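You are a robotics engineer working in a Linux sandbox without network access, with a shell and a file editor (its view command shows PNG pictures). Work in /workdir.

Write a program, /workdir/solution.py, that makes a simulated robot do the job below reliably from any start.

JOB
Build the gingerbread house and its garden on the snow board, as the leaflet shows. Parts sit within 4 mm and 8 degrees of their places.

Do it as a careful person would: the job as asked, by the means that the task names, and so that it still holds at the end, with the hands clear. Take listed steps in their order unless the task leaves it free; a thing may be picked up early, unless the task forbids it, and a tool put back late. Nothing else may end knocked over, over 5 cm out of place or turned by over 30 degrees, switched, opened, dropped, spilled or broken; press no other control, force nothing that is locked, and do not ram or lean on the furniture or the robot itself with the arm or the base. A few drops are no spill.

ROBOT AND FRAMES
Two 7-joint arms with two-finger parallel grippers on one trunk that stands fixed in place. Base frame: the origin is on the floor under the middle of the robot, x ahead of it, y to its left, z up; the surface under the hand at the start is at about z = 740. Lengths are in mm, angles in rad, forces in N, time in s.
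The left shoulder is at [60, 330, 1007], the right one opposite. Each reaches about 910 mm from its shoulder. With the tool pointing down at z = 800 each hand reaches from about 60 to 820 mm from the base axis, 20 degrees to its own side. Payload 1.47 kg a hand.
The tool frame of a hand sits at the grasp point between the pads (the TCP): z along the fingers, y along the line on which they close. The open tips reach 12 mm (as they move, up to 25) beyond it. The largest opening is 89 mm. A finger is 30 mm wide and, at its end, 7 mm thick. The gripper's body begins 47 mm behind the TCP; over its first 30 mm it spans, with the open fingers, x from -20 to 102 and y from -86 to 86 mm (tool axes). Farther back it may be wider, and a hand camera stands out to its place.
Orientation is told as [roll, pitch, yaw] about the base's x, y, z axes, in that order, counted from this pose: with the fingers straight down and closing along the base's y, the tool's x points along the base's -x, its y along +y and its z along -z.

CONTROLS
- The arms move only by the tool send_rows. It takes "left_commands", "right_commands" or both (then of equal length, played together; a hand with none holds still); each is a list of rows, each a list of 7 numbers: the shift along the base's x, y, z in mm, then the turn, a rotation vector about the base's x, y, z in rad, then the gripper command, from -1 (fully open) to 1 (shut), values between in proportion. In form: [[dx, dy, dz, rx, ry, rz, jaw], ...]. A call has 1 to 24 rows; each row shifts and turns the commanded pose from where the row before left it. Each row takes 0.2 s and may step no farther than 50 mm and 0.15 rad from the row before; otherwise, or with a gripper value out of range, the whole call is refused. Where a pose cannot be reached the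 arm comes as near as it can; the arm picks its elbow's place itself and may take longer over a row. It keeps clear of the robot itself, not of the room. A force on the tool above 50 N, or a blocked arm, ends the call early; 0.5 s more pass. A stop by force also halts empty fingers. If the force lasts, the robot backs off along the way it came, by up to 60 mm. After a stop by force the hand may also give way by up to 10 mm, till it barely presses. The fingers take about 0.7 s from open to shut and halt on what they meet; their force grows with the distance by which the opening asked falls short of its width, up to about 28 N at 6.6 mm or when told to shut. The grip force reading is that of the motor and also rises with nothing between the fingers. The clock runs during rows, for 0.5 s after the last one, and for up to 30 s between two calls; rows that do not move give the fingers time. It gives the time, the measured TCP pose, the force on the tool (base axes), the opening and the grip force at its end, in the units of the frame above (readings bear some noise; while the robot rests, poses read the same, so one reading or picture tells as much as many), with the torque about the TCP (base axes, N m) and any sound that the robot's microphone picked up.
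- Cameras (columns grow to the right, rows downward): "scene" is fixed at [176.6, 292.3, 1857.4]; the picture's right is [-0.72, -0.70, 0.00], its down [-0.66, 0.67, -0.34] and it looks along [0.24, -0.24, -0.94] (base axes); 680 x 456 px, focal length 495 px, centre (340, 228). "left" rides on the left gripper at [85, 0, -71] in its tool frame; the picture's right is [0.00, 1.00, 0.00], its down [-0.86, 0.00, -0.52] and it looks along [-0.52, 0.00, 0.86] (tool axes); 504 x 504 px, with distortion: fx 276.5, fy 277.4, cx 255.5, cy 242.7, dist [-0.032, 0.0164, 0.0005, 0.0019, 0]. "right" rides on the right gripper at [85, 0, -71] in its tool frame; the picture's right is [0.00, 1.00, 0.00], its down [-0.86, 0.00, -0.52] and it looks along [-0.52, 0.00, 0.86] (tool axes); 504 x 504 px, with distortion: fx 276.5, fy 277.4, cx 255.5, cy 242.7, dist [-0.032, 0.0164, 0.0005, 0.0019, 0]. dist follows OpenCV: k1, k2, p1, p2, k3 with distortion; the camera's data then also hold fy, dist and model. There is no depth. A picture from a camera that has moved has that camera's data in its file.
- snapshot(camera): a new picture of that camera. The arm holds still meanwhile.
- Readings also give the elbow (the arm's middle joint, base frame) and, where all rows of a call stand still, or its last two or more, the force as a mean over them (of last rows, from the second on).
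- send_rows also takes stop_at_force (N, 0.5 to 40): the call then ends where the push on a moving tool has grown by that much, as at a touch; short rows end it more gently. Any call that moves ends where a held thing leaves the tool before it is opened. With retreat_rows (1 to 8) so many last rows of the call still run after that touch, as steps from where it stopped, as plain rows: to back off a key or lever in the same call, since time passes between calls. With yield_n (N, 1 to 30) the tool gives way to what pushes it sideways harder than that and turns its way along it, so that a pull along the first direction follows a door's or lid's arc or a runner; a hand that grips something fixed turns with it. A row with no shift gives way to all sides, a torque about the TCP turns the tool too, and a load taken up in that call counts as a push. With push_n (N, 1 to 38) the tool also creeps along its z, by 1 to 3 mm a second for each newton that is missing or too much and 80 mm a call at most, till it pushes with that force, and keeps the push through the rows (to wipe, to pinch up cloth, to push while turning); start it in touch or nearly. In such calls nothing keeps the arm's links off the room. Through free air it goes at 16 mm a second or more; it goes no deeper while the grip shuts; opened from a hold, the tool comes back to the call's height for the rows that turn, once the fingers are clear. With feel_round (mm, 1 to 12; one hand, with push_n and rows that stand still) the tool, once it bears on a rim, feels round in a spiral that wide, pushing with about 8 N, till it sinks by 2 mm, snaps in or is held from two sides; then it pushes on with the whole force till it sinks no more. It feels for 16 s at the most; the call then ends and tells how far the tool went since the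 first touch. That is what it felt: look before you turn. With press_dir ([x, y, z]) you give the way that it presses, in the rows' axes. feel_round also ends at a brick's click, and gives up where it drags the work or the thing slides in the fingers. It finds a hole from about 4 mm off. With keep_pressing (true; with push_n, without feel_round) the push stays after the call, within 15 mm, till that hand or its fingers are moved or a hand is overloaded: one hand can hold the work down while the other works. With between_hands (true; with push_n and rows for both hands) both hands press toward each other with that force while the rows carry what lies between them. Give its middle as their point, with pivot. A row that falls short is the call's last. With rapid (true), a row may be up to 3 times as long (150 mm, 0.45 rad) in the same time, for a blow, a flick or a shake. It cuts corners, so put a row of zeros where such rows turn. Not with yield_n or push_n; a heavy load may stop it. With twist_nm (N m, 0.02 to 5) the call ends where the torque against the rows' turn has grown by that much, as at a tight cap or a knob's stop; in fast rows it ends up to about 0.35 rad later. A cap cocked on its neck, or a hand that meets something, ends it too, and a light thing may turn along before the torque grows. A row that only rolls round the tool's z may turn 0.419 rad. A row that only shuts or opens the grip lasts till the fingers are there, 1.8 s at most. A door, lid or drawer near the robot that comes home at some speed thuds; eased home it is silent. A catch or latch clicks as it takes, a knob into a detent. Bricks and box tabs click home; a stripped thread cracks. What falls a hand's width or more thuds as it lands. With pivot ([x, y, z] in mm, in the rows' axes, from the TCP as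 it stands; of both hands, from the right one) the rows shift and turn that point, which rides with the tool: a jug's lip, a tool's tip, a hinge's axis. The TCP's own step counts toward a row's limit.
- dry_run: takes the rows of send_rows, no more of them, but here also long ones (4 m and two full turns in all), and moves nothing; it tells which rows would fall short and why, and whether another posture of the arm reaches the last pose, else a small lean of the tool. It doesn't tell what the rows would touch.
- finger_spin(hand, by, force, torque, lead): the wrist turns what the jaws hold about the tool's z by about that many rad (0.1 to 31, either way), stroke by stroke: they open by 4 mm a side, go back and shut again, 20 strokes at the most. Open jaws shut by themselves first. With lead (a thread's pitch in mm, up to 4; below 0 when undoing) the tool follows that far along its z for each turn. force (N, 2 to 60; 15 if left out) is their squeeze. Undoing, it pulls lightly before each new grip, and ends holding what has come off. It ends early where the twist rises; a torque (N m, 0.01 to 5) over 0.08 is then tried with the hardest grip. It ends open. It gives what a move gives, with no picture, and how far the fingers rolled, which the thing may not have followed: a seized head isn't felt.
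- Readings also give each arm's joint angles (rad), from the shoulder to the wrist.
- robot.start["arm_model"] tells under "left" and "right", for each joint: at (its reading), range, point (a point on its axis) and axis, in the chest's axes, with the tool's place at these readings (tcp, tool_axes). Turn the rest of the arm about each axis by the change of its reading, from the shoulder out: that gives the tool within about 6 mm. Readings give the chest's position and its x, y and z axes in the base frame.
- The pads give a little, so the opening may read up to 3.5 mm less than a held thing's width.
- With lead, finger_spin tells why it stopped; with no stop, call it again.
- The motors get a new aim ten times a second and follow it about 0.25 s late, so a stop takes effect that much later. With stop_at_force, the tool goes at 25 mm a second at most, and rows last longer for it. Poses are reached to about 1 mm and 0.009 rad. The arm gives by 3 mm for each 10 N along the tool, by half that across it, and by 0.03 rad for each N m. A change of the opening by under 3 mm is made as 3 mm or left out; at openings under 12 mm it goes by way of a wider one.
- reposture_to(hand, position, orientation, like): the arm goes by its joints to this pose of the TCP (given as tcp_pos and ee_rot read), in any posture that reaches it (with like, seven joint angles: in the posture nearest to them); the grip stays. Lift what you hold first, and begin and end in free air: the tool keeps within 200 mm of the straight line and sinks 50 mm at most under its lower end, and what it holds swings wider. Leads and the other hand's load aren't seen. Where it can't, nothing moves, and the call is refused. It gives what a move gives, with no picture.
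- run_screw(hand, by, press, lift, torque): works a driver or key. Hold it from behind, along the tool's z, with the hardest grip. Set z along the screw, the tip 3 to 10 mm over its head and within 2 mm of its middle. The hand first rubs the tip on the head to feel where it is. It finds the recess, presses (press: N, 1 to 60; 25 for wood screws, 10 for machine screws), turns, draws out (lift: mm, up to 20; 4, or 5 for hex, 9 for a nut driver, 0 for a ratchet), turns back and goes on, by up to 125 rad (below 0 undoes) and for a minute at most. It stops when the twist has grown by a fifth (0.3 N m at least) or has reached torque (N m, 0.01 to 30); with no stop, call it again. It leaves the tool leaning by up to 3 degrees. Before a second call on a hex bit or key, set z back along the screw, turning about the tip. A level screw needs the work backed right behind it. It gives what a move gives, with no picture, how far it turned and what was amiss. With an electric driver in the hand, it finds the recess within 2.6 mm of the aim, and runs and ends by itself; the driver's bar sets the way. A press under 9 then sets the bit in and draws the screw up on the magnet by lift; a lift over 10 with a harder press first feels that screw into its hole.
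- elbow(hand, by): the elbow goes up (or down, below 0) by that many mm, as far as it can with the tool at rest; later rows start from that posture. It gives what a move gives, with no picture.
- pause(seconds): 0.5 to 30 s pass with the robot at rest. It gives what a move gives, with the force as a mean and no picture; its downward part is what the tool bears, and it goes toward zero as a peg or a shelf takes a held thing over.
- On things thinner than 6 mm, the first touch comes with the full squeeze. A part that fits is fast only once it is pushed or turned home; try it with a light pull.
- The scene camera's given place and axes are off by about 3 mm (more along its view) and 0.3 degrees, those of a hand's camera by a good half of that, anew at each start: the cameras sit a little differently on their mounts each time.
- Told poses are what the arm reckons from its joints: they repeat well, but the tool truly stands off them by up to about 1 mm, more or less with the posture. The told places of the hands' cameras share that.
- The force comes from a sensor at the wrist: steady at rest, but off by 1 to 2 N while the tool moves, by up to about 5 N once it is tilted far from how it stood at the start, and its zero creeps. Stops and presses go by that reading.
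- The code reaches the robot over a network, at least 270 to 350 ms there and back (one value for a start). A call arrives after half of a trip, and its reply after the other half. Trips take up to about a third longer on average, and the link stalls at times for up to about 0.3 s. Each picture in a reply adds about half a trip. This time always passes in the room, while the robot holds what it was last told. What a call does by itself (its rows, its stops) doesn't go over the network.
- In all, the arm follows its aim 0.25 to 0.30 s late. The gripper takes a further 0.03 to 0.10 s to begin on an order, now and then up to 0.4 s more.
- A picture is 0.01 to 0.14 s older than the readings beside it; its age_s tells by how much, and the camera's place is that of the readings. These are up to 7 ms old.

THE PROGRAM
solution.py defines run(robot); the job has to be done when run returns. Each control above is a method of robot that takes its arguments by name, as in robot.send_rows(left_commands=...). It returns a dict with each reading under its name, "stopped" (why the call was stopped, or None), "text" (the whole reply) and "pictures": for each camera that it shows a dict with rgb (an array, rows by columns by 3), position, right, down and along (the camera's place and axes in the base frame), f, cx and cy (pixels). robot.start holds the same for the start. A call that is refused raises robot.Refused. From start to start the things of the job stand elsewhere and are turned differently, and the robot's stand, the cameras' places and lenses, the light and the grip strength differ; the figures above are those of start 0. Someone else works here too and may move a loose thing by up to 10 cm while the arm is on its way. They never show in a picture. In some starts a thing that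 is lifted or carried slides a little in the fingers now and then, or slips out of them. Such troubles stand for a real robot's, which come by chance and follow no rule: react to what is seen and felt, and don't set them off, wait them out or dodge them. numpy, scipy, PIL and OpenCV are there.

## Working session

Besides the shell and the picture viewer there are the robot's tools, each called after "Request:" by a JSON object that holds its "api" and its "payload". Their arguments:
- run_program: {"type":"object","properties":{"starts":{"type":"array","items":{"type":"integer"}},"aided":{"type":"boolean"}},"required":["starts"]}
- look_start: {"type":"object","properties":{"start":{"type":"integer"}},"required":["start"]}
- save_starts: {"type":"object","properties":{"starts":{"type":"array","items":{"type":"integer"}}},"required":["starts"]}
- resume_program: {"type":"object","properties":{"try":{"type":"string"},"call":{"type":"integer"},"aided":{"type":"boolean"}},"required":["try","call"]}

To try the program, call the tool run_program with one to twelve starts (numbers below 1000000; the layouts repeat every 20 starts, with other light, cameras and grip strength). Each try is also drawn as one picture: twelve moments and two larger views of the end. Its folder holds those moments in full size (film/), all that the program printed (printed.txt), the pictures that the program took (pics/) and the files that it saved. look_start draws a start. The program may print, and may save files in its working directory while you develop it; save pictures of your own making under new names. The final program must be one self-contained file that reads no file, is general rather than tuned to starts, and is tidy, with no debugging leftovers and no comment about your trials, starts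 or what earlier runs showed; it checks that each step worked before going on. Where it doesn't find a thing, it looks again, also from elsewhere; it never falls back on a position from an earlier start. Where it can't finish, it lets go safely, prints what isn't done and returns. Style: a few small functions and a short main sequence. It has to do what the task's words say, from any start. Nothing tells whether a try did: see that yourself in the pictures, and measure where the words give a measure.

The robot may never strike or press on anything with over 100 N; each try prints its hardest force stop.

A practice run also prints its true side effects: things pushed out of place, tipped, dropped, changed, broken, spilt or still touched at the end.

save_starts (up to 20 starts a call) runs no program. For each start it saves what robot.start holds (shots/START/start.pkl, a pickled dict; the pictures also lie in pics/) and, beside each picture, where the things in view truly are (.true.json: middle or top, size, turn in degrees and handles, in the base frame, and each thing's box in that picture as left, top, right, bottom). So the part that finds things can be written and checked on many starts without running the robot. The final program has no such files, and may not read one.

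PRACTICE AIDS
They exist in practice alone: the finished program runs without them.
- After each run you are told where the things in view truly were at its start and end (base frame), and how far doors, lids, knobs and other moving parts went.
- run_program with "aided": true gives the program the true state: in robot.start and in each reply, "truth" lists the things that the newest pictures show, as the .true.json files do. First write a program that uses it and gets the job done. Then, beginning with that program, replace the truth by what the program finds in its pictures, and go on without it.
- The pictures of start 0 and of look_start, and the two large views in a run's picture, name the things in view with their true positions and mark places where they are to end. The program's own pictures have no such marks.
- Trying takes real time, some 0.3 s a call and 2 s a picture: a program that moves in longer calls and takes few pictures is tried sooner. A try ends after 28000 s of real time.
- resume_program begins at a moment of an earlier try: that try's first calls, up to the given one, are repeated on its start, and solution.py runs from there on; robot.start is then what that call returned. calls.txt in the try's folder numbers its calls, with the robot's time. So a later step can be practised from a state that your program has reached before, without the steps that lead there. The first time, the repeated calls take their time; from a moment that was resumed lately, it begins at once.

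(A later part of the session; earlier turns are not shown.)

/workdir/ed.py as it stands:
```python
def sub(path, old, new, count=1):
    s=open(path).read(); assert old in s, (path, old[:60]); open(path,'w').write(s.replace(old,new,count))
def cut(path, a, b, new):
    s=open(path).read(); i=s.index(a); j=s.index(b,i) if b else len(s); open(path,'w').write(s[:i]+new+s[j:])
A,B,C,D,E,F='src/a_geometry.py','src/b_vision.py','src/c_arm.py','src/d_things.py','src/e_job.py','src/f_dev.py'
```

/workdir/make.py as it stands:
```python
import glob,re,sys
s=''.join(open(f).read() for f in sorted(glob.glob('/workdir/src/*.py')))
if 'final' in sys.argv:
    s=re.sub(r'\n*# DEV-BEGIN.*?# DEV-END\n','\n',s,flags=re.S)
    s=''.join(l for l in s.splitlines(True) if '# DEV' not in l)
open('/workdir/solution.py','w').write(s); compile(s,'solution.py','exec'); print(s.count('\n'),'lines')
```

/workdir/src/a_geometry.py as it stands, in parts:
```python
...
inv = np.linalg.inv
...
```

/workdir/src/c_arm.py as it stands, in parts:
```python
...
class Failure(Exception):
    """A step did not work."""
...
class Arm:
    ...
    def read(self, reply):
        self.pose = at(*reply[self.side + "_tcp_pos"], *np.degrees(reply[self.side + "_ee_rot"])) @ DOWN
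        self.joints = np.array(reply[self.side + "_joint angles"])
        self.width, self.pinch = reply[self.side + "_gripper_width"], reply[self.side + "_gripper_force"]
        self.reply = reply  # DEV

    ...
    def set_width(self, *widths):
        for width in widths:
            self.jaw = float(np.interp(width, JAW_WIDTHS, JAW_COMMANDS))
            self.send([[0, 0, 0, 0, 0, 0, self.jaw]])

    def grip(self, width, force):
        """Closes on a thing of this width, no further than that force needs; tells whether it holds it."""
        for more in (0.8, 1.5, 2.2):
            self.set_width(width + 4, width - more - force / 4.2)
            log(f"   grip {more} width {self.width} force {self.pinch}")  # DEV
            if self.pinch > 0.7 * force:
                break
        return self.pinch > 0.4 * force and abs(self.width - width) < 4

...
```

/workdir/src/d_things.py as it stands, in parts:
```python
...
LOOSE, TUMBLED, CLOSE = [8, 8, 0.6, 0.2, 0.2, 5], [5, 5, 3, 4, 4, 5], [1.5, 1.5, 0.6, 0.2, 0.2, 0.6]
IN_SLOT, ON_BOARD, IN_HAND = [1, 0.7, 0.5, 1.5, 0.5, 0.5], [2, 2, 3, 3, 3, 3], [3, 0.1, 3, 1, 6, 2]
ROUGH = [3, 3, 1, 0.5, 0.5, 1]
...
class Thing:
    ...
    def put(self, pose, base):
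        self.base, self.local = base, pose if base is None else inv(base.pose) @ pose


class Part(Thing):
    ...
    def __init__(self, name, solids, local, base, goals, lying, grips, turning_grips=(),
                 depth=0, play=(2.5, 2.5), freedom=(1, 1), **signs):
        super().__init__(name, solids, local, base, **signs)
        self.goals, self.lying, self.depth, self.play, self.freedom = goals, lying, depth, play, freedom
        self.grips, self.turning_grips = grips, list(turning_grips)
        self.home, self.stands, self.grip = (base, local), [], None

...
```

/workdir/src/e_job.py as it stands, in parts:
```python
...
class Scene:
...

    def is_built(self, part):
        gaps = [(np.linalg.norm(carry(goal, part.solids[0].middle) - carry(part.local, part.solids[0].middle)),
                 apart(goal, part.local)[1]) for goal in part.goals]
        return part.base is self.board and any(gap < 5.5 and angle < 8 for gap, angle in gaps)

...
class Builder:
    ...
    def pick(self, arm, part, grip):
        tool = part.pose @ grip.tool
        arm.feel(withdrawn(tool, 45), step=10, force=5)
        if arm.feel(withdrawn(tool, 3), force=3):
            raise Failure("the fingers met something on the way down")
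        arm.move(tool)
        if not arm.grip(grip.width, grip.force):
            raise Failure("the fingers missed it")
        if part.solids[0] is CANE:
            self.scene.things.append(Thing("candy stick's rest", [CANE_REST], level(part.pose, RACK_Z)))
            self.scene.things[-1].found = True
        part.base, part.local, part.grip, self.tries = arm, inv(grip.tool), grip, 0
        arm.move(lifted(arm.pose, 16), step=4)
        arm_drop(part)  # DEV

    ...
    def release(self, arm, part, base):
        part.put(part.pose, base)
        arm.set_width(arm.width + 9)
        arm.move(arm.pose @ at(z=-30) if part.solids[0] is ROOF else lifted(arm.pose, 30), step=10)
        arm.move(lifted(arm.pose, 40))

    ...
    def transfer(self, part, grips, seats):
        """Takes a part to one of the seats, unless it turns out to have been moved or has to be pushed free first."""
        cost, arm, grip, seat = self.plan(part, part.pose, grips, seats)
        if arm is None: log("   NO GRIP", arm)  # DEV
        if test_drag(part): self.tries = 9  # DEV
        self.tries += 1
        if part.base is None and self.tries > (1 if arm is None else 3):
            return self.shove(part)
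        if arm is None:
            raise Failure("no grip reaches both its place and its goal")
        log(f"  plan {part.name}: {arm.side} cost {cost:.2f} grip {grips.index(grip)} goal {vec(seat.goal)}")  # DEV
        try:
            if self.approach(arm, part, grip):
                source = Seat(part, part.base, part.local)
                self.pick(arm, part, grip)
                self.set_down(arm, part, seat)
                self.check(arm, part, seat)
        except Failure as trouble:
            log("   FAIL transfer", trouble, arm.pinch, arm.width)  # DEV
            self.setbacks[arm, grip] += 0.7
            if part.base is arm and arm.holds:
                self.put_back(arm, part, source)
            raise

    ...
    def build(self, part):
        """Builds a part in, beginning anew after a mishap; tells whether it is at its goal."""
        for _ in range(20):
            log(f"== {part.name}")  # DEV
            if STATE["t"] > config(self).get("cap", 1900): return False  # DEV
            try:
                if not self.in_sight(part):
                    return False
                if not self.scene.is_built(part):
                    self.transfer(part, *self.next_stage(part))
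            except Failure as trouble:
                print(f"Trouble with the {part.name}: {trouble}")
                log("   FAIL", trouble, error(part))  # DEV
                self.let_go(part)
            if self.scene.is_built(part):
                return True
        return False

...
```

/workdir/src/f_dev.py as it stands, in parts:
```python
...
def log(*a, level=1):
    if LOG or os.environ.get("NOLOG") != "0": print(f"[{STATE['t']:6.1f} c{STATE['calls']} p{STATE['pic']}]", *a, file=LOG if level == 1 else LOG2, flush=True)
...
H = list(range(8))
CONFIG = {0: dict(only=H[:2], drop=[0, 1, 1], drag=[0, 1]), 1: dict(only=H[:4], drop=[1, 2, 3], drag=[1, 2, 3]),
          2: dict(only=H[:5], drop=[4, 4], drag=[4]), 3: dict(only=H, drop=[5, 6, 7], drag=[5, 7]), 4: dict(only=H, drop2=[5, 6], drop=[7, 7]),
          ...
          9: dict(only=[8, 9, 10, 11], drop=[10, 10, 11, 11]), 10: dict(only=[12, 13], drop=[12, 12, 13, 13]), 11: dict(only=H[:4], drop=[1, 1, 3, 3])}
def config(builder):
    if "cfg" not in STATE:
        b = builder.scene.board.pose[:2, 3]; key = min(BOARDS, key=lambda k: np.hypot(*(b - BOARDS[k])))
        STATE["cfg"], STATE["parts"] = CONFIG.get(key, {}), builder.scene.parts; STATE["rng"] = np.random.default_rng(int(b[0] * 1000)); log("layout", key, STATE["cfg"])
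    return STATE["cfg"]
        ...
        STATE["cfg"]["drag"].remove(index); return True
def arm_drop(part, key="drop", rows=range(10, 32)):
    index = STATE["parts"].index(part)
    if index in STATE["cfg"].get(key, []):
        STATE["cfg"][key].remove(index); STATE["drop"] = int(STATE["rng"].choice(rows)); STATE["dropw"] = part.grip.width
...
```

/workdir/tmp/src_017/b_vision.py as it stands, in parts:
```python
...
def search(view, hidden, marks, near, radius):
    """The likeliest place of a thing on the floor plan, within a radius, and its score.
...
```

```bash
cd /workdir && cp -r src old/src_028 && cat > tmp/e4.py <<'EOF'
from ed import *
sub(C, "for more in (0.8, 1.5, 2.2):", "for more in (0.8, 1.5, 2.2, 3.0, 3.8):")
sub(C, "abs(self.width - width) < 4", "-5 < self.width - width < 4")
sub(D, "[2, 2, 3, 3, 3, 3]", "[1.5, 2, 2, 3, 0.7, 3]")
sub(D, "self.home, self.stands, self.grip = (base, local), [], None", "self.home, self.stands, self.grip, self.under_way = (base, local), [], None, False")
sub(E, "        part.base, part.local, part.grip, self.tries = arm, inv(grip.tool), grip, 0\n", "        part.base, part.local, part.grip, part.under_way, self.tries = arm, inv(grip.tool), grip, True, 0\n")
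sub(E, "        part.put(part.pose, base)\n        arm.set_width(arm.width + 9)", "        part.put(part.pose, base)\n        part.under_way = False\n        arm.set_width(arm.width + 9)")
sub(E, "    def is_built(self, part):\n", '    def is_built(self, part):\n        """Whether a part is at its goal, and has not merely fallen there."""\n')
sub(E, "        return part.base is self.board and any(", "        return part.base is self.board and not part.under_way and any(")
sub(E, '''        if arm is None:
            raise Failure("no grip reaches both''', '''        if arm is None:
            part.under_way = False
            raise Failure("no grip reaches both''')
EOF
PYTHONPATH=. python3 tmp/e4.py && python3 make.py; cat > t46.py <<'EOF'
# last grip reading per pick, by part and kind of grip
import glob,re,sys,collections,numpy as np
np.set_printoptions(precision=1,suppress=True,linewidth=200)
D=collections.defaultdict(list)
for d in sorted(g for r in sys.argv[1:] for g in glob.glob(f'runs/{r}_*')):
    L=open(d+'/log.txt').read().split('\n')
    for i,l in enumerate(L[:-2]):
        if ' plan ' in l: part=l.split('plan ')[1].split(':')[0].replace('red ','').replace('yellow ','')
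        m=re.search(r'   grip (\S+) width (\S+) force (\S+)',l)
        if m and '   grip' not in L[i+1] and 'FAIL' not in L[i+1]:
            D[part,int(float(m[2])//8)].append([*map(float,m.groups())])
for k,v in sorted(D.items()):
    v=np.array(v); print(str(k).ljust(20),str(len(v)).ljust(4),'steps',dict(collections.Counter(v[:,0].tolist())),'width',np.percentile(v[:,1],[0,50,100]),'force',np.percentile(v[:,2],[0,50,100]))
EOF
python3 t46.py 024 025 026 027 028
```

```text
1627 lines
('candy stick', 1)   53   steps {0.8: 31, 1.5: 12, 2.2: 10} width [11.5 12.  12.2] force [ 5.7 11.3 12.8]
('door', 3)          50   steps {1.5: 19, 0.8: 22, 2.2: 9} width [31.4 31.6 31.7] force [12.1 15.9 19.3]
('door', 7)          1    steps {1.5: 1} width [59.1 59.1 59.1] force [13.2 13.2 13.2]
('fence', 7)         18   steps {0.8: 16, 1.5: 2} width [63.8 63.9 63.9] force [ 9.3 11.5 14.1]
('fence', 8)         67   steps {0.8: 60, 1.5: 7} width [64.  64.  64.1] force [ 9.1 12.5 16. ]
('gable', 0)         119  steps {1.5: 33, 0.8: 86} width [4.7 6.1 6.9] force [12.7 26.  27.9]
('gable', 8)         25   steps {2.2: 25} width [69.2 69.7 69.9] force [6.5 7.7 9.6]
('lollipop', 2)      88   steps {1.5: 37, 0.8: 18, 2.2: 33} width [21.1 21.2 21.6] force [10.2 12.9 14.8]
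('lower tree', 0)    79   steps {0.8: 69, 1.5: 10} width [4.7 6.1 6.9] force [13.1 24.8 27.8]
('lower tree', 5)    9    steps {1.5: 3, 2.2: 6} width [43.1 43.5 44.1] force [ 9.2 11.1 13. ]
('lower tree', 6)    3    steps {2.2: 2, 0.8: 1} width [51.7 55.2 55.5] force [ 8.1  8.9 12.4]
('roof panel', 2)    95   steps {1.5: 69, 0.8: 9, 2.2: 17} width [17.  17.2 17.7] force [4.  5.2 8.7]
('side wall', 0)     125  steps {1.5: 33, 0.8: 92} width [5.3 6.3 6.7] force [13.1 26.6 27.6]
('side wall', 7)     12   steps {2.2: 12} width [56.8 57.  57.6] force [ 7.7  8.2 12.5]
('upper tree', 0)    76   steps {0.8: 62, 1.5: 14} width [5.3 6.2 6.8] force [12.3 24.8 28.2]
('upper tree', 3)    10   steps {0.8: 4, 2.2: 4, 1.5: 2} width [29.9 30.4 30.4] force [ 9.4 11.1 12.8]
('upper tree', 8)    1    steps {2.2: 1} width [64.8 64.8 64.8] force [8.4 8.4 8.4]
```

```bash
cd /workdir && cat > tmp/e5.py <<'EOF'
from ed import *
cut(F, "CONFIG = {", "def config(", '''G = list(range(8, 16))
CONFIG = {12: dict(only=H[:4], drop=[0, 1, 2, 3]), 13: dict(only=H[:2], drop=[0, 0, 1, 1]), 14: dict(only=H[:4], drop=[1, 2, 2, 3]), 15: dict(only=H[:2], drop=[0, 1, 1]),
          16: dict(only=H[:2], drop=[0, 0, 1]), 17: dict(only=G[:4], drop=[8, 9, 10, 11]), 18: dict(only=G[:6], drop=[8, 10, 12, 13]), 19: dict(only=G[4:], drop=[12, 14, 15], drop2=[13]),
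          0: dict(only=H[:5], drop=[3, 4], drop2=[2]), 1: dict(only=H, drop=[5, 6, 7]), 2: dict(only=G, drop2=[8, 10, 12, 14]), 3: dict(only=H[:5], drop2=[0, 1, 3, 4])}
''')
sub(F, "rows=range(10, 32)", "rows=range(3, 20)")
sub(E, '.get("cap", 1900)', '.get("cap", 1700)')
EOF
PYTHONPATH=. python3 tmp/e5.py && python3 make.py
```

```text
1626 lines
```

Request:
{"api": "run_program", "payload": {"starts": [232,233,234,235,236,237,238,239,240,241,242,243], "aided": true}}

```text
start 232: the program ran to its end; ended at 1071 s after 430 calls; force stops 0; side effects: none; picture: runs/029_start232/film.png
truly, at the start (base frame, mm): snow board middle [424.0, 61.0, 750.0], turned -93.0 degrees; gable wall middle [532.0, 317.0, 814.0], turned -96.0 degrees; gable wall middle [570.0, 313.0, 814.0], turned -96.0 degrees; chocolate door panel middle [472.0, -179.0, 777.0], turned -84.0 degrees; lower tree piece middle [444.0, -288.0, 774.0], turned -84.0 degrees; lower tree piece middle [483.0, -283.0, 774.0], turned -84.0 degrees; biscuit fence middle [512.0, -175.0, 769.0], turned -84.0 degrees; biscuit fence middle [552.0, -170.0, 769.0], turned -84.0 degrees; side wall middle [456.0, 324.0, 777.0], turned -96.0 degrees; roof panel middle [324.0, 414.0, 751.0], turned 151.0 degrees; upper tree piece middle [523.0, -279.0, 781.0], turned -84.0 degrees; side wall middle [494.0, 321.0, 777.0], turned -96.0 degrees; roof panel middle [321.0, -304.0, 751.0], turned 92.0 degrees; upper tree piece middle [563.0, -275.0, 781.0], turned -84.0 degrees; red lollipop middle [403.0, -413.0, 748.0], turned -68.0 degrees; yellow lollipop middle [344.0, -127.0, 748.0], turned -92.0 degrees
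truly, at the end (base frame, mm): snow board middle [423.0, 61.0, 750.0], turned -93.0 degrees; gable wall middle [404.0, 61.0, 815.0], turned -92.0 degrees; gable wall middle [494.0, 57.0, 815.0], turned -93.0 degrees; chocolate door panel middle [472.0, -179.0, 777.0], turned -84.0 degrees; lower tree piece middle [444.0, -288.0, 774.0], turned -84.0 degrees; lower tree piece middle [483.0, -283.0, 774.0], turned -84.0 degrees; biscuit fence middle [512.0, -175.0, 769.0], turned -84.0 degrees; biscuit fence middle [552.0, -170.0, 769.0], turned -84.0 degrees; side wall middle [451.0, 103.0, 790.0], turned -2.0 degrees; roof panel middle [324.0, 414.0, 751.0], turned 151.0 degrees; upper tree piece middle [523.0, -279.0, 781.0], turned -84.0 degrees; side wall middle [447.0, 16.0, 790.0], turned 177.0 degrees; roof panel middle [321.0, -304.0, 751.0], turned 92.0 degrees; upper tree piece middle [563.0, -275.0, 781.0], turned -84.0 degrees; red lollipop middle [403.0, -413.0, 748.0], turned -68.0 degrees; yellow lollipop middle [344.0, -127.0, 748.0], turned -92.0 degrees
with the side wall: test drop in row 7 of 24
Trouble with the side wall: test drop in row 18 of 24

start 233: the program ran to its end; ended at 639 s after 284 calls; force stops 0; side effects: none; picture: runs/029_start233/film.png
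truly, at the start (base frame, mm): snow board middle [471.0, 8.0, 750.0], turned -88.0 degrees; gable wall middle [555.0, 284.0, 814.0], turned -75.0 degrees; gable wall middle [592.0, 294.0, 814.0], turned -75.0 degrees; chocolate door panel middle [512.0, -250.0, 777.0], turned -89.0 degrees; lower tree piece middle [475.0, -356.0, 774.0], turned -89.0 degrees; lower tree piece middle [515.0, -355.0, 774.0], turned -89.0 degrees; biscuit fence middle [552.0, -249.0, 769.0], turned -89.0 degrees; biscuit fence middle [592.0, -248.0, 769.0], turned -89.0 degrees; side wall middle [482.0, 264.0, 777.0], turned -75.0 degrees; roof panel middle [353.0, 300.0, 751.0], turned -91.0 degrees; upper tree piece middle [555.0, -354.0, 781.0], turned -89.0 degrees; side wall middle [519.0, 274.0, 777.0], turned -75.0 degrees; roof panel middle [351.0, -330.0, 751.0], turned -112.0 degrees; upper tree piece middle [595.0, -353.0, 781.0], turned -89.0 degrees; red lollipop middle [299.0, -158.0, 748.0], turned -179.0 degrees; yellow lollipop middle [325.0, -14.0, 748.0], turned 17.0 degrees
truly, at the end (base frame, mm): snow board middle [471.0, 8.0, 750.0], turned -88.0 degrees; gable wall middle [451.0, 7.0, 816.0], turned 92.0 degrees; gable wall middle [541.0, 10.0, 816.0], turned -88.0 degrees; chocolate door panel middle [512.0, -250.0, 777.0], turned -89.0 degrees; lower tree piece middle [475.0, -356.0, 774.0], turned -89.0 degrees; lower tree piece middle [515.0, -355.0, 774.0], turned -89.0 degrees; biscuit fence middle [552.0, -249.0, 769.0], turned -89.0 degrees; biscuit fence middle [592.0, -248.0, 769.0], turned -89.0 degrees; side wall middle [482.0, 264.0, 777.0], turned -75.0 degrees; roof panel middle [353.0, 300.0, 751.0], turned -91.0 degrees; upper tree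 piece middle [555.0, -354.0, 781.0], turned -89.0 degrees; side wall middle [519.0, 274.0, 777.0], turned -75.0 degrees; roof panel middle [351.0, -330.0, 751.0], turned -112.0 degrees; upper tree piece middle [595.0, -353.0, 781.0], turned -89.0 degrees; red lollipop middle [299.0, -158.0, 748.0], turned -179.0 degrees; yellow lollipop middle [325.0, -14.0, 748.0], turned 17.0 degrees
Trouble with the gable: test drop in row 9 of 20
Trouble with the gable: test drop in row 12 of 24

start 234: the program ran to its end; ended at 1758 s after 693 calls; force stops 0; side effects: none; picture: runs/029_start234/film.png
truly, at the start (base frame, mm): snow board middle [516.0, 88.0, 750.0], turned -87.0 degrees; gable wall middle [648.0, 376.0, 814.0], turned -104.0 degrees; gable wall middle [685.0, 367.0, 814.0], turned -104.0 degrees; chocolate door panel middle [519.0, -156.0, 777.0], turned -85.0 degrees; lower tree piece middle [488.0, -264.0, 774.0], turned -85.0 degrees; lower tree piece middle [528.0, -261.0, 774.0], turned -85.0 degrees; biscuit fence middle [559.0, -153.0, 769.0], turned -85.0 degrees; biscuit fence middle [599.0, -150.0, 769.0], turned -85.0 degrees; side wall middle [574.0, 394.0, 777.0], turned -104.0 degrees; roof panel middle [432.0, 348.0, 751.0], turned -163.0 degrees; upper tree piece middle [567.0, -258.0, 781.0], turned -85.0 degrees; side wall middle [611.0, 385.0, 777.0], turned -104.0 degrees; roof panel middle [371.0, -215.0, 751.0], turned -104.0 degrees; upper tree piece middle [607.0, -254.0, 781.0], turned -85.0 degrees; red lollipop middle [695.0, -185.0, 748.0], turned 85.0 degrees; yellow lollipop middle [670.0, -57.0, 748.0], turned 153.0 degrees
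truly, at the end (base frame, mm): snow board middle [516.0, 88.0, 750.0], turned -87.0 degrees; gable wall middle [496.0, 87.0, 816.0], turned 93.0 degrees; gable wall middle [586.0, 91.0, 816.0], turned 93.0 degrees; chocolate door panel middle [519.0, -156.0, 777.0], turned -85.0 degrees; lower tree piece middle [488.0, -264.0, 774.0], turned -85.0 degrees; lower tree piece middle [528.0, -261.0, 774.0], turned -85.0 degrees; biscuit fence middle [559.0, -153.0, 769.0], turned -85.0 degrees; biscuit fence middle [599.0, -150.0, 769.0], turned -85.0 degrees; side wall middle [576.0, 353.0, 743.0], turned -45.0 degrees; roof panel middle [431.0, 348.0, 751.0], turned -164.0 degrees; upper tree piece middle [567.0, -258.0, 781.0], turned -85.0 degrees; side wall middle [544.0, 47.0, 791.0], turned 3.0 degrees; roof panel middle [371.0, -215.0, 751.0], turned -104.0 degrees; upper tree piece middle [607.0, -254.0, 781.0], turned -85.0 degrees; red lollipop middle [695.0, -185.0, 748.0], turned 85.0 degrees; yellow lollipop middle [670.0, -57.0, 748.0], turned 153.0 degrees
stick, lower tree, lower tree, upper tree, upper tree, fence, fence, red lollipop, yellow lollipop

start 235: the program ran to its end; ended at 864 s after 330 calls; force stops 0; side effects: none; picture: runs/029_start235/film.png
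truly, at the start (base frame, mm): snow board middle [479.0, 57.0, 750.0], turned -93.0 degrees; gable wall middle [582.0, 363.0, 814.0], turned -73.0 degrees; gable wall middle [619.0, 374.0, 814.0], turned -73.0 degrees; chocolate door panel middle [571.0, -212.0, 777.0], turned -92.0 degrees; lower tree piece middle [528.0, -315.0, 774.0], turned -92.0 degrees; lower tree piece middle [568.0, -317.0, 774.0], turned -92.0 degrees; biscuit fence middle [611.0, -213.0, 769.0], turned -92.0 degrees; biscuit fence middle [651.0, -214.0, 769.0], turned -92.0 degrees; side wall middle [509.0, 341.0, 777.0], turned -73.0 degrees; roof panel middle [367.0, 419.0, 751.0], turned 23.0 degrees; upper tree piece middle [608.0, -318.0, 781.0], turned -92.0 degrees; side wall middle [546.0, 352.0, 777.0], turned -73.0 degrees; roof panel middle [370.0, -276.0, 751.0], turned -17.0 degrees; upper tree piece middle [648.0, -319.0, 781.0], turned -92.0 degrees; red lollipop middle [309.0, 3.0, 748.0], turned 83.0 degrees; yellow lollipop middle [311.0, -72.0, 748.0], turned -106.0 degrees
truly, at the end (base frame, mm): snow board middle [477.0, 57.0, 750.0], turned -92.0 degrees; gable wall middle [457.0, 57.0, 816.0], turned 88.0 degrees; gable wall middle [547.0, 54.0, 816.0], turned 88.0 degrees; chocolate door panel middle [571.0, -212.0, 777.0], turned -92.0 degrees; lower tree piece middle [528.0, -315.0, 774.0], turned -92.0 degrees; lower tree piece middle [568.0, -317.0, 774.0], turned -92.0 degrees; biscuit fence middle [611.0, -213.0, 769.0], turned -92.0 degrees; biscuit fence middle [651.0, -214.0, 769.0], turned -92.0 degrees; side wall middle [515.0, 343.0, 777.0], turned -72.0 degrees; roof panel middle [367.0, 419.0, 751.0], turned 23.0 degrees; upper tree piece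 middle [608.0, -318.0, 781.0], turned -92.0 degrees; side wall middle [551.0, 354.0, 777.0], turned -72.0 degrees; roof panel middle [370.0, -276.0, 751.0], turned -17.0 degrees; upper tree piece middle [648.0, -319.0, 781.0], turned -92.0 degrees; red lollipop middle [309.0, 3.0, 748.0], turned 83.0 degrees; yellow lollipop middle [311.0, -72.0, 748.0], turned -106.0 degrees
Trouble with the gable: test drop in row 11 of 20
Trouble with the gable: test drop in row 9 of 24

start 236: the program ran to its end; ended at 650 s after 268 calls; force stops 0; side effects: none; picture: runs/029_start236/film.png
truly, at the start (base frame, mm): snow board middle [385.0, 15.0, 750.0], turned -94.0 degrees; gable wall middle [572.0, 296.0, 814.0], turned -78.0 degrees; gable wall middle [609.0, 304.0, 814.0], turned -78.0 degrees; chocolate door panel middle [494.0, -228.0, 777.0], turned -81.0 degrees; lower tree piece middle [471.0, -338.0, 774.0], turned -81.0 degrees; lower tree piece middle [510.0, -332.0, 774.0], turned -81.0 degrees; biscuit fence middle [534.0, -222.0, 769.0], turned -81.0 degrees; biscuit fence middle [573.0, -216.0, 769.0], turned -81.0 degrees; side wall middle [498.0, 280.0, 777.0], turned -78.0 degrees; roof panel middle [347.0, 357.0, 751.0], turned -142.0 degrees; upper tree piece middle [550.0, -326.0, 781.0], turned -81.0 degrees; side wall middle [535.0, 288.0, 777.0], turned -78.0 degrees; roof panel middle [357.0, -244.0, 751.0], turned 91.0 degrees; upper tree piece middle [589.0, -320.0, 781.0], turned -81.0 degrees; red lollipop middle [399.0, -443.0, 748.0], turned 104.0 degrees; yellow lollipop middle [256.0, -308.0, 748.0], turned -109.0 degrees
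truly, at the end (base frame, mm): snow board middle [385.0, 14.0, 750.0], turned -94.0 degrees; gable wall middle [365.0, 15.0, 815.0], turned 86.0 degrees; gable wall middle [454.0, 9.0, 815.0], turned 86.0 degrees; chocolate door panel middle [494.0, -228.0, 777.0], turned -81.0 degrees; lower tree piece middle [471.0, -338.0, 774.0], turned -81.0 degrees; lower tree piece middle [510.0, -332.0, 774.0], turned -81.0 degrees; biscuit fence middle [534.0, -222.0, 769.0], turned -81.0 degrees; biscuit fence middle [573.0, -216.0, 769.0], turned -81.0 degrees; side wall middle [498.0, 280.0, 777.0], turned -78.0 degrees; roof panel middle [347.0, 357.0, 751.0], turned -142.0 degrees; upper tree piece middle [550.0, -326.0, 781.0], turned -81.0 degrees; side wall middle [535.0, 288.0, 777.0], turned -78.0 degrees; roof panel middle [358.0, -242.0, 751.0], turned 90.0 degrees; upper tree piece middle [589.0, -320.0, 781.0], turned -81.0 degrees; red lollipop middle [399.0, -443.0, 748.0], turned 104.0 degrees; yellow lollipop middle [256.0, -308.0, 748.0], turned -109.0 degrees
gable: the fingers met something on the way down
Trouble with the gable: test drop in row 10 of 20

start 237: the program ran to its end; ended at 844 s after 382 calls; force stops 0; side effects: none; picture: runs/029_start237/film.png
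truly, at the start (base frame, mm): snow board middle [464.0, 63.0, 750.0], turned 95.0 degrees; gable wall middle [708.0, 307.0, 814.0], turned -98.0 degrees; gable wall middle [746.0, 302.0, 814.0], turned -98.0 degrees; chocolate door panel middle [585.0, -181.0, 777.0], turned -80.0 degrees; lower tree piece middle [564.0, -291.0, 774.0], turned -80.0 degrees; lower tree piece middle [603.0, -284.0, 774.0], turned -80.0 degrees; biscuit fence middle [624.0, -174.0, 769.0], turned -80.0 degrees; biscuit fence middle [664.0, -167.0, 769.0], turned -80.0 degrees; side wall middle [633.0, 317.0, 777.0], turned -98.0 degrees; roof panel middle [496.0, 419.0, 751.0], turned 58.0 degrees; upper tree piece middle [643.0, -277.0, 781.0], turned -80.0 degrees; side wall middle [671.0, 312.0, 777.0], turned -98.0 degrees; roof panel middle [418.0, -262.0, 751.0], turned -179.0 degrees; upper tree piece middle [682.0, -270.0, 781.0], turned -80.0 degrees; red lollipop middle [748.0, -271.0, 748.0], turned 173.0 degrees; yellow lollipop middle [346.0, -160.0, 748.0], turned 144.0 degrees
truly, at the end (base frame, mm): snow board middle [464.0, 63.0, 750.0], turned 95.0 degrees; gable wall middle [708.0, 307.0, 814.0], turned -98.0 degrees; gable wall middle [746.0, 302.0, 814.0], turned -98.0 degrees; chocolate door panel middle [585.0, -181.0, 777.0], turned -80.0 degrees; lower tree piece middle [494.0, -48.0, 775.0], turned 95.0 degrees; lower tree piece middle [474.0, 177.0, 775.0], turned -85.0 degrees; biscuit fence middle [624.0, -174.0, 769.0], turned -80.0 degrees; biscuit fence middle [663.0, -167.0, 769.0], turned -80.0 degrees; side wall middle [633.0, 317.0, 777.0], turned -98.0 degrees; roof panel middle [496.0, 419.0, 751.0], turned 58.0 degrees; upper tree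 piece middle [495.0, -47.0, 795.0], turned -175.0 degrees; side wall middle [671.0, 312.0, 777.0], turned -98.0 degrees; roof panel middle [418.0, -262.0, 751.0], turned -179.0 degrees; upper tree piece middle [474.0, 177.0, 795.0], turned -175.0 degrees; red lollipop middle [748.0, -271.0, 748.0], turned 173.0 degrees; yellow lollipop middle [346.0, -160.0, 748.0], turned 144.0 degrees
th the upper tree: test drop in row 17 of 24
Trouble with the upper tree: test drop in row 4 of 24

start 238: the program ran to its end; ended at 925 s after 400 calls; force stops 0; side effects: none; picture: runs/029_start238/film.png
truly, at the start (base frame, mm): snow board middle [555.0, 96.0, 750.0], turned -99.0 degrees; gable wall middle [688.0, 363.0, 814.0], turned -92.0 degrees; gable wall middle [726.0, 362.0, 814.0], turned -92.0 degrees; chocolate door panel middle [620.0, -140.0, 777.0], turned -90.0 degrees; lower tree piece middle [580.0, -245.0, 774.0], turned -90.0 degrees; lower tree piece middle [620.0, -245.0, 774.0], turned -90.0 degrees; biscuit fence middle [660.0, -140.0, 769.0], turned -90.0 degrees; biscuit fence middle [700.0, -140.0, 769.0], turned -90.0 degrees; side wall middle [612.0, 365.0, 777.0], turned -92.0 degrees; roof panel middle [475.0, 407.0, 751.0], turned -75.0 degrees; upper tree piece middle [660.0, -245.0, 781.0], turned -90.0 degrees; side wall middle [650.0, 364.0, 777.0], turned -92.0 degrees; roof panel middle [469.0, -189.0, 751.0], turned 96.0 degrees; upper tree piece middle [700.0, -245.0, 781.0], turned -90.0 degrees; red lollipop middle [749.0, -54.0, 748.0], turned 108.0 degrees; yellow lollipop middle [769.0, -150.0, 748.0], turned -162.0 degrees
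truly, at the end (base frame, mm): snow board middle [555.0, 96.0, 750.0], turned -99.0 degrees; gable wall middle [688.0, 363.0, 814.0], turned -92.0 degrees; gable wall middle [726.0, 362.0, 814.0], turned -92.0 degrees; chocolate door panel middle [620.0, -140.0, 777.0], turned -90.0 degrees; lower tree piece middle [553.0, 212.0, 775.0], turned 81.0 degrees; lower tree piece middle [518.0, -13.0, 775.0], turned -99.0 degrees; biscuit fence middle [490.0, 193.0, 770.0], turned 81.0 degrees; biscuit fence middle [463.0, 24.0, 770.0], turned -99.0 degrees; side wall middle [612.0, 365.0, 777.0], turned -92.0 degrees; roof panel middle [475.0, 407.0, 751.0], turned -75.0 degrees; upper tree piece middle [553.0, 212.0, 795.0], turned 171.0 degrees; side wall middle [650.0, 364.0, 777.0], turned -92.0 degrees; roof panel middle [469.0, -189.0, 751.0], turned 96.0 degrees; upper tree piece middle [518.0, -13.0, 795.0], turned 167.0 degrees; red lollipop middle [749.0, -54.0, 748.0], turned 108.0 degrees; yellow lollipop middle [769.0, -150.0, 748.0], turned -162.0 degrees
rouble with the fence: test drop in row 15 of 24
Trouble with the fence: test drop in row 10 of 23

start 239: the program ran to its end; ended at 1748 s after 683 calls; force stops 0; side effects: none; picture: runs/029_start239/film.png
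truly, at the start (base frame, mm): snow board middle [396.0, 40.0, 750.0], turned -80.0 degrees; gable wall middle [535.0, 359.0, 814.0], turned -105.0 degrees; gable wall middle [572.0, 350.0, 814.0], turned -105.0 degrees; chocolate door panel middle [470.0, -190.0, 777.0], turned -90.0 degrees; lower tree piece middle [430.0, -295.0, 774.0], turned -90.0 degrees; lower tree piece middle [470.0, -295.0, 774.0], turned -90.0 degrees; biscuit fence middle [510.0, -190.0, 769.0], turned -90.0 degrees; biscuit fence middle [550.0, -190.0, 769.0], turned -90.0 degrees; side wall middle [462.0, 379.0, 777.0], turned -105.0 degrees; roof panel middle [305.0, 309.0, 751.0], turned -100.0 degrees; upper tree piece middle [510.0, -295.0, 781.0], turned -90.0 degrees; side wall middle [498.0, 369.0, 777.0], turned -105.0 degrees; roof panel middle [322.0, -316.0, 751.0], turned -3.0 degrees; upper tree piece middle [550.0, -295.0, 781.0], turned -90.0 degrees; red lollipop middle [522.0, -414.0, 748.0], turned -122.0 degrees; yellow lollipop middle [610.0, -180.0, 748.0], turned -84.0 degrees
truly, at the end (base frame, mm): snow board middle [395.0, 40.0, 750.0], turned -80.0 degrees; gable wall middle [535.0, 359.0, 814.0], turned -105.0 degrees; gable wall middle [572.0, 350.0, 814.0], turned -105.0 degrees; chocolate door panel middle [467.0, -190.0, 777.0], turned -90.0 degrees; lower tree piece middle [430.0, -295.0, 774.0], turned -90.0 degrees; lower tree piece middle [470.0, -295.0, 774.0], turned -90.0 degrees; biscuit fence middle [301.0, 110.0, 770.0], turned 100.0 degrees; biscuit fence middle [331.0, -59.0, 770.0], turned -80.0 degrees; side wall middle [462.0, 379.0, 777.0], turned -105.0 degrees; roof panel middle [305.0, 309.0, 751.0], turned -100.0 degrees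; upper tree piece middle [510.0, -295.0, 781.0], turned -90.0 degrees; side wall middle [498.0, 369.0, 777.0], turned -105.0 degrees; roof panel middle [323.0, -315.0, 751.0], turned -3.0 degrees; upper tree piece middle [550.0, -295.0, 781.0], turned -90.0 degrees; red lollipop middle [414.0, -367.0, 751.0], turned -91.0 degrees; yellow lollipop middle [610.0, -180.0, 748.0], turned -84.0 degrees
h its place and its goal
Not built in: red lollipop, yellow lollipop
Not built in: yellow lollipop

start 240: the program ran to its end; ended at 1371 s after 535 calls; force stops 0; side effects: none; picture: runs/029_start240/film.png
truly, at the start (base frame, mm): snow board middle [415.0, 99.0, 750.0], turned -92.0 degrees; gable wall middle [566.0, 405.0, 814.0], turned -92.0 degrees; gable wall middle [604.0, 403.0, 814.0], turned -92.0 degrees; chocolate door panel middle [465.0, -135.0, 777.0], turned -90.0 degrees; lower tree piece middle [424.0, -240.0, 774.0], turned -90.0 degrees; lower tree piece middle [464.0, -240.0, 774.0], turned -90.0 degrees; biscuit fence middle [505.0, -135.0, 769.0], turned -90.0 degrees; biscuit fence middle [545.0, -136.0, 769.0], turned -90.0 degrees; side wall middle [490.0, 407.0, 777.0], turned -92.0 degrees; roof panel middle [347.0, 465.0, 751.0], turned -115.0 degrees; upper tree piece middle [504.0, -240.0, 781.0], turned -90.0 degrees; side wall middle [528.0, 406.0, 777.0], turned -92.0 degrees; roof panel middle [317.0, -147.0, 751.0], turned -86.0 degrees; upper tree piece middle [544.0, -241.0, 781.0], turned -90.0 degrees; red lollipop middle [578.0, -44.0, 748.0], turned -138.0 degrees; yellow lollipop middle [260.0, 78.0, 748.0], turned -23.0 degrees
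truly, at the end (base frame, mm): snow board middle [415.0, 99.0, 750.0], turned -92.0 degrees; gable wall middle [395.0, 100.0, 815.0], turned 88.0 degrees; gable wall middle [485.0, 97.0, 815.0], turned 88.0 degrees; chocolate door panel middle [385.0, 116.0, 790.0], turned -80.0 degrees; lower tree piece middle [424.0, -240.0, 774.0], turned -90.0 degrees; lower tree piece middle [464.0, -240.0, 774.0], turned -90.0 degrees; biscuit fence middle [505.0, -135.0, 769.0], turned -90.0 degrees; biscuit fence middle [545.0, -136.0, 769.0], turned -90.0 degrees; side wall middle [442.0, 142.0, 790.0], turned 178.0 degrees; roof panel middle [347.0, 465.0, 751.0], turned -115.0 degrees; upper tree piece middle [504.0, -240.0, 781.0], turned -90.0 degrees; side wall middle [438.0, 56.0, 790.0], turned 178.0 degrees; roof panel middle [317.0, -147.0, 751.0], turned -86.0 degrees; upper tree piece middle [544.0, -241.0, 781.0], turned -90.0 degrees; red lollipop middle [578.0, -44.0, 748.0], turned -138.0 degrees; yellow lollipop middle [260.0, 78.0, 748.0], turned -23.0 degrees
stick, lower tree, lower tree, upper tree, upper tree, fence, fence, red lollipop, yellow lollipop

start 241: the program ran to its end; ended at 818 s after 396 calls; force stops 0; side effects: none; picture: runs/029_start241/film.png
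truly, at the start (base frame, mm): snow board middle [426.0, -66.0, 750.0], turned -84.0 degrees; gable wall middle [579.0, 218.0, 814.0], turned -82.0 degrees; gable wall middle [617.0, 223.0, 814.0], turned -82.0 degrees; chocolate door panel middle [520.0, -290.0, 777.0], turned -90.0 degrees; lower tree piece middle [480.0, -395.0, 774.0], turned -90.0 degrees; lower tree piece middle [520.0, -395.0, 774.0], turned -90.0 degrees; biscuit fence middle [560.0, -290.0, 769.0], turned -90.0 degrees; biscuit fence middle [600.0, -290.0, 769.0], turned -90.0 degrees; side wall middle [504.0, 207.0, 777.0], turned -82.0 degrees; roof panel middle [371.0, 254.0, 751.0], turned 174.0 degrees; upper tree piece middle [560.0, -395.0, 781.0], turned -90.0 degrees; side wall middle [541.0, 212.0, 777.0], turned -82.0 degrees; roof panel middle [374.0, -452.0, 751.0], turned 106.0 degrees; upper tree piece middle [600.0, -395.0, 781.0], turned -90.0 degrees; red lollipop middle [694.0, -195.0, 748.0], turned -12.0 degrees; yellow lollipop middle [692.0, -373.0, 748.0], turned 13.0 degrees
truly, at the end (base frame, mm): snow board middle [426.0, -67.0, 750.0], turned -84.0 degrees; gable wall middle [407.0, -69.0, 815.0], turned -84.0 degrees; gable wall middle [496.0, -60.0, 815.0], turned -84.0 degrees; chocolate door panel middle [394.0, -71.0, 778.0], turned 97.0 degrees; lower tree piece middle [480.0, -395.0, 774.0], turned -90.0 degrees; lower tree piece middle [520.0, -395.0, 774.0], turned -90.0 degrees; biscuit fence middle [560.0, -290.0, 769.0], turned -90.0 degrees; biscuit fence middle [600.0, -290.0, 769.0], turned -90.0 degrees; side wall middle [447.0, -21.0, 790.0], turned 6.0 degrees; roof panel middle [447.0, -21.0, 856.0], turned -174.0 degrees; upper tree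 piece middle [560.0, -395.0, 781.0], turned -90.0 degrees; side wall middle [457.0, -107.0, 790.0], turned 6.0 degrees; roof panel middle [456.0, -108.0, 856.0], turned 6.0 degrees; upper tree piece middle [600.0, -395.0, 781.0], turned -90.0 degrees; red lollipop middle [694.0, -195.0, 748.0], turned -12.0 degrees; yellow lollipop middle [692.0, -373.0, 748.0], turned 13.0 degrees
h the roof panel: test drop in row 6 of 24
Trouble with the candy stick: test drop in row 18 of 24

start 242: the program ran to its end; ended at 1519 s after 647 calls; force stops 0; side effects: none; picture: runs/029_start242/film.png
truly, at the start (base frame, mm): snow board middle [407.0, 52.0, 750.0], turned -92.0 degrees; gable wall middle [503.0, 313.0, 814.0], turned -105.0 degrees; gable wall middle [540.0, 302.0, 814.0], turned -105.0 degrees; chocolate door panel middle [511.0, -200.0, 777.0], turned -99.0 degrees; lower tree piece middle [456.0, -298.0, 774.0], turned -99.0 degrees; lower tree piece middle [496.0, -304.0, 774.0], turned -99.0 degrees; biscuit fence middle [551.0, -206.0, 769.0], turned -99.0 degrees; biscuit fence middle [591.0, -212.0, 769.0], turned -99.0 degrees; side wall middle [430.0, 333.0, 777.0], turned -105.0 degrees; roof panel middle [284.0, 317.0, 751.0], turned -83.0 degrees; upper tree piece middle [535.0, -310.0, 781.0], turned -99.0 degrees; side wall middle [467.0, 323.0, 777.0], turned -105.0 degrees; roof panel middle [331.0, -214.0, 751.0], turned -101.0 degrees; upper tree piece middle [575.0, -316.0, 781.0], turned -99.0 degrees; red lollipop middle [249.0, 37.0, 748.0], turned -88.0 degrees; yellow lollipop middle [595.0, -28.0, 748.0], turned -70.0 degrees
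truly, at the end (base frame, mm): snow board middle [407.0, 52.0, 750.0], turned -92.0 degrees; gable wall middle [503.0, 313.0, 814.0], turned -105.0 degrees; gable wall middle [540.0, 302.0, 814.0], turned -105.0 degrees; chocolate door panel middle [511.0, -200.0, 777.0], turned -98.0 degrees; lower tree piece middle [391.0, 165.0, 775.0], turned -92.0 degrees; lower tree piece middle [383.0, -60.0, 775.0], turned -92.0 degrees; biscuit fence middle [330.0, 140.0, 770.0], turned 88.0 degrees; biscuit fence middle [324.0, -30.0, 770.0], turned -92.0 degrees; side wall middle [430.0, 333.0, 777.0], turned -105.0 degrees; roof panel middle [284.0, 317.0, 751.0], turned -83.0 degrees; upper tree piece middle [391.0, 165.0, 795.0], turned -8.0 degrees; side wall middle [467.0, 323.0, 777.0], turned -105.0 degrees; roof panel middle [331.0, -214.0, 751.0], turned -101.0 degrees; upper tree piece middle [384.0, -59.0, 795.0], turned 178.0 degrees; yellow lollipop middle [328.0, 28.0, 776.0], turned -58.0 degrees; candy stick middle [586.0, 80.0, 758.0], turned -174.0 degrees
Trouble with the red lollipop: test drop in row 2 of 4
Not built in: red lollipop, yellow lollipop

start 243: the program ran to its end; ended at 789 s after 350 calls; force stops 0; side effects: none; picture: runs/029_start243/film.png
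truly, at the start (base frame, mm): snow board middle [506.0, -10.0, 750.0], turned -83.0 degrees; gable wall middle [659.0, 292.0, 814.0], turned -127.0 degrees; gable wall middle [690.0, 269.0, 814.0], turned -127.0 degrees; chocolate door panel middle [570.0, -240.0, 777.0], turned -90.0 degrees; lower tree piece middle [530.0, -345.0, 774.0], turned -90.0 degrees; lower tree piece middle [570.0, -345.0, 774.0], turned -90.0 degrees; biscuit fence middle [610.0, -240.0, 769.0], turned -90.0 degrees; biscuit fence middle [650.0, -240.0, 769.0], turned -90.0 degrees; side wall middle [599.0, 338.0, 777.0], turned -127.0 degrees; roof panel middle [434.0, 263.0, 751.0], turned -85.0 degrees; upper tree piece middle [610.0, -345.0, 781.0], turned -90.0 degrees; side wall middle [629.0, 315.0, 777.0], turned -127.0 degrees; roof panel middle [437.0, -293.0, 751.0], turned 83.0 degrees; upper tree piece middle [650.0, -345.0, 781.0], turned -90.0 degrees; red lollipop middle [334.0, -165.0, 748.0], turned -97.0 degrees; yellow lollipop middle [728.0, -259.0, 748.0], turned -22.0 degrees
truly, at the end (base frame, mm): snow board middle [506.0, -10.0, 750.0], turned -83.0 degrees; gable wall middle [486.0, -12.0, 815.0], turned 98.0 degrees; gable wall middle [575.0, -1.0, 815.0], turned 98.0 degrees; chocolate door panel middle [473.0, -15.0, 778.0], turned -83.0 degrees; lower tree piece middle [530.0, -345.0, 774.0], turned -90.0 degrees; lower tree piece middle [570.0, -345.0, 774.0], turned -90.0 degrees; biscuit fence middle [610.0, -240.0, 769.0], turned -90.0 degrees; biscuit fence middle [650.0, -240.0, 769.0], turned -90.0 degrees; side wall middle [525.0, 37.0, 790.0], turned -173.0 degrees; roof panel middle [434.0, 263.0, 751.0], turned -85.0 degrees; upper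 tree piece middle [610.0, -345.0, 781.0], turned -90.0 degrees; side wall middle [537.0, -49.0, 790.0], turned -173.0 degrees; roof panel middle [437.0, -293.0, 751.0], turned 83.0 degrees; upper tree piece middle [650.0, -345.0, 781.0], turned -90.0 degrees; red lollipop middle [334.0, -165.0, 748.0], turned -97.0 degrees; yellow lollipop middle [728.0, -259.0, 748.0], turned -22.0 degrees
e door: test drop in row 2 of 4
Trouble with the door: no grip reaches both its place and its goal
```

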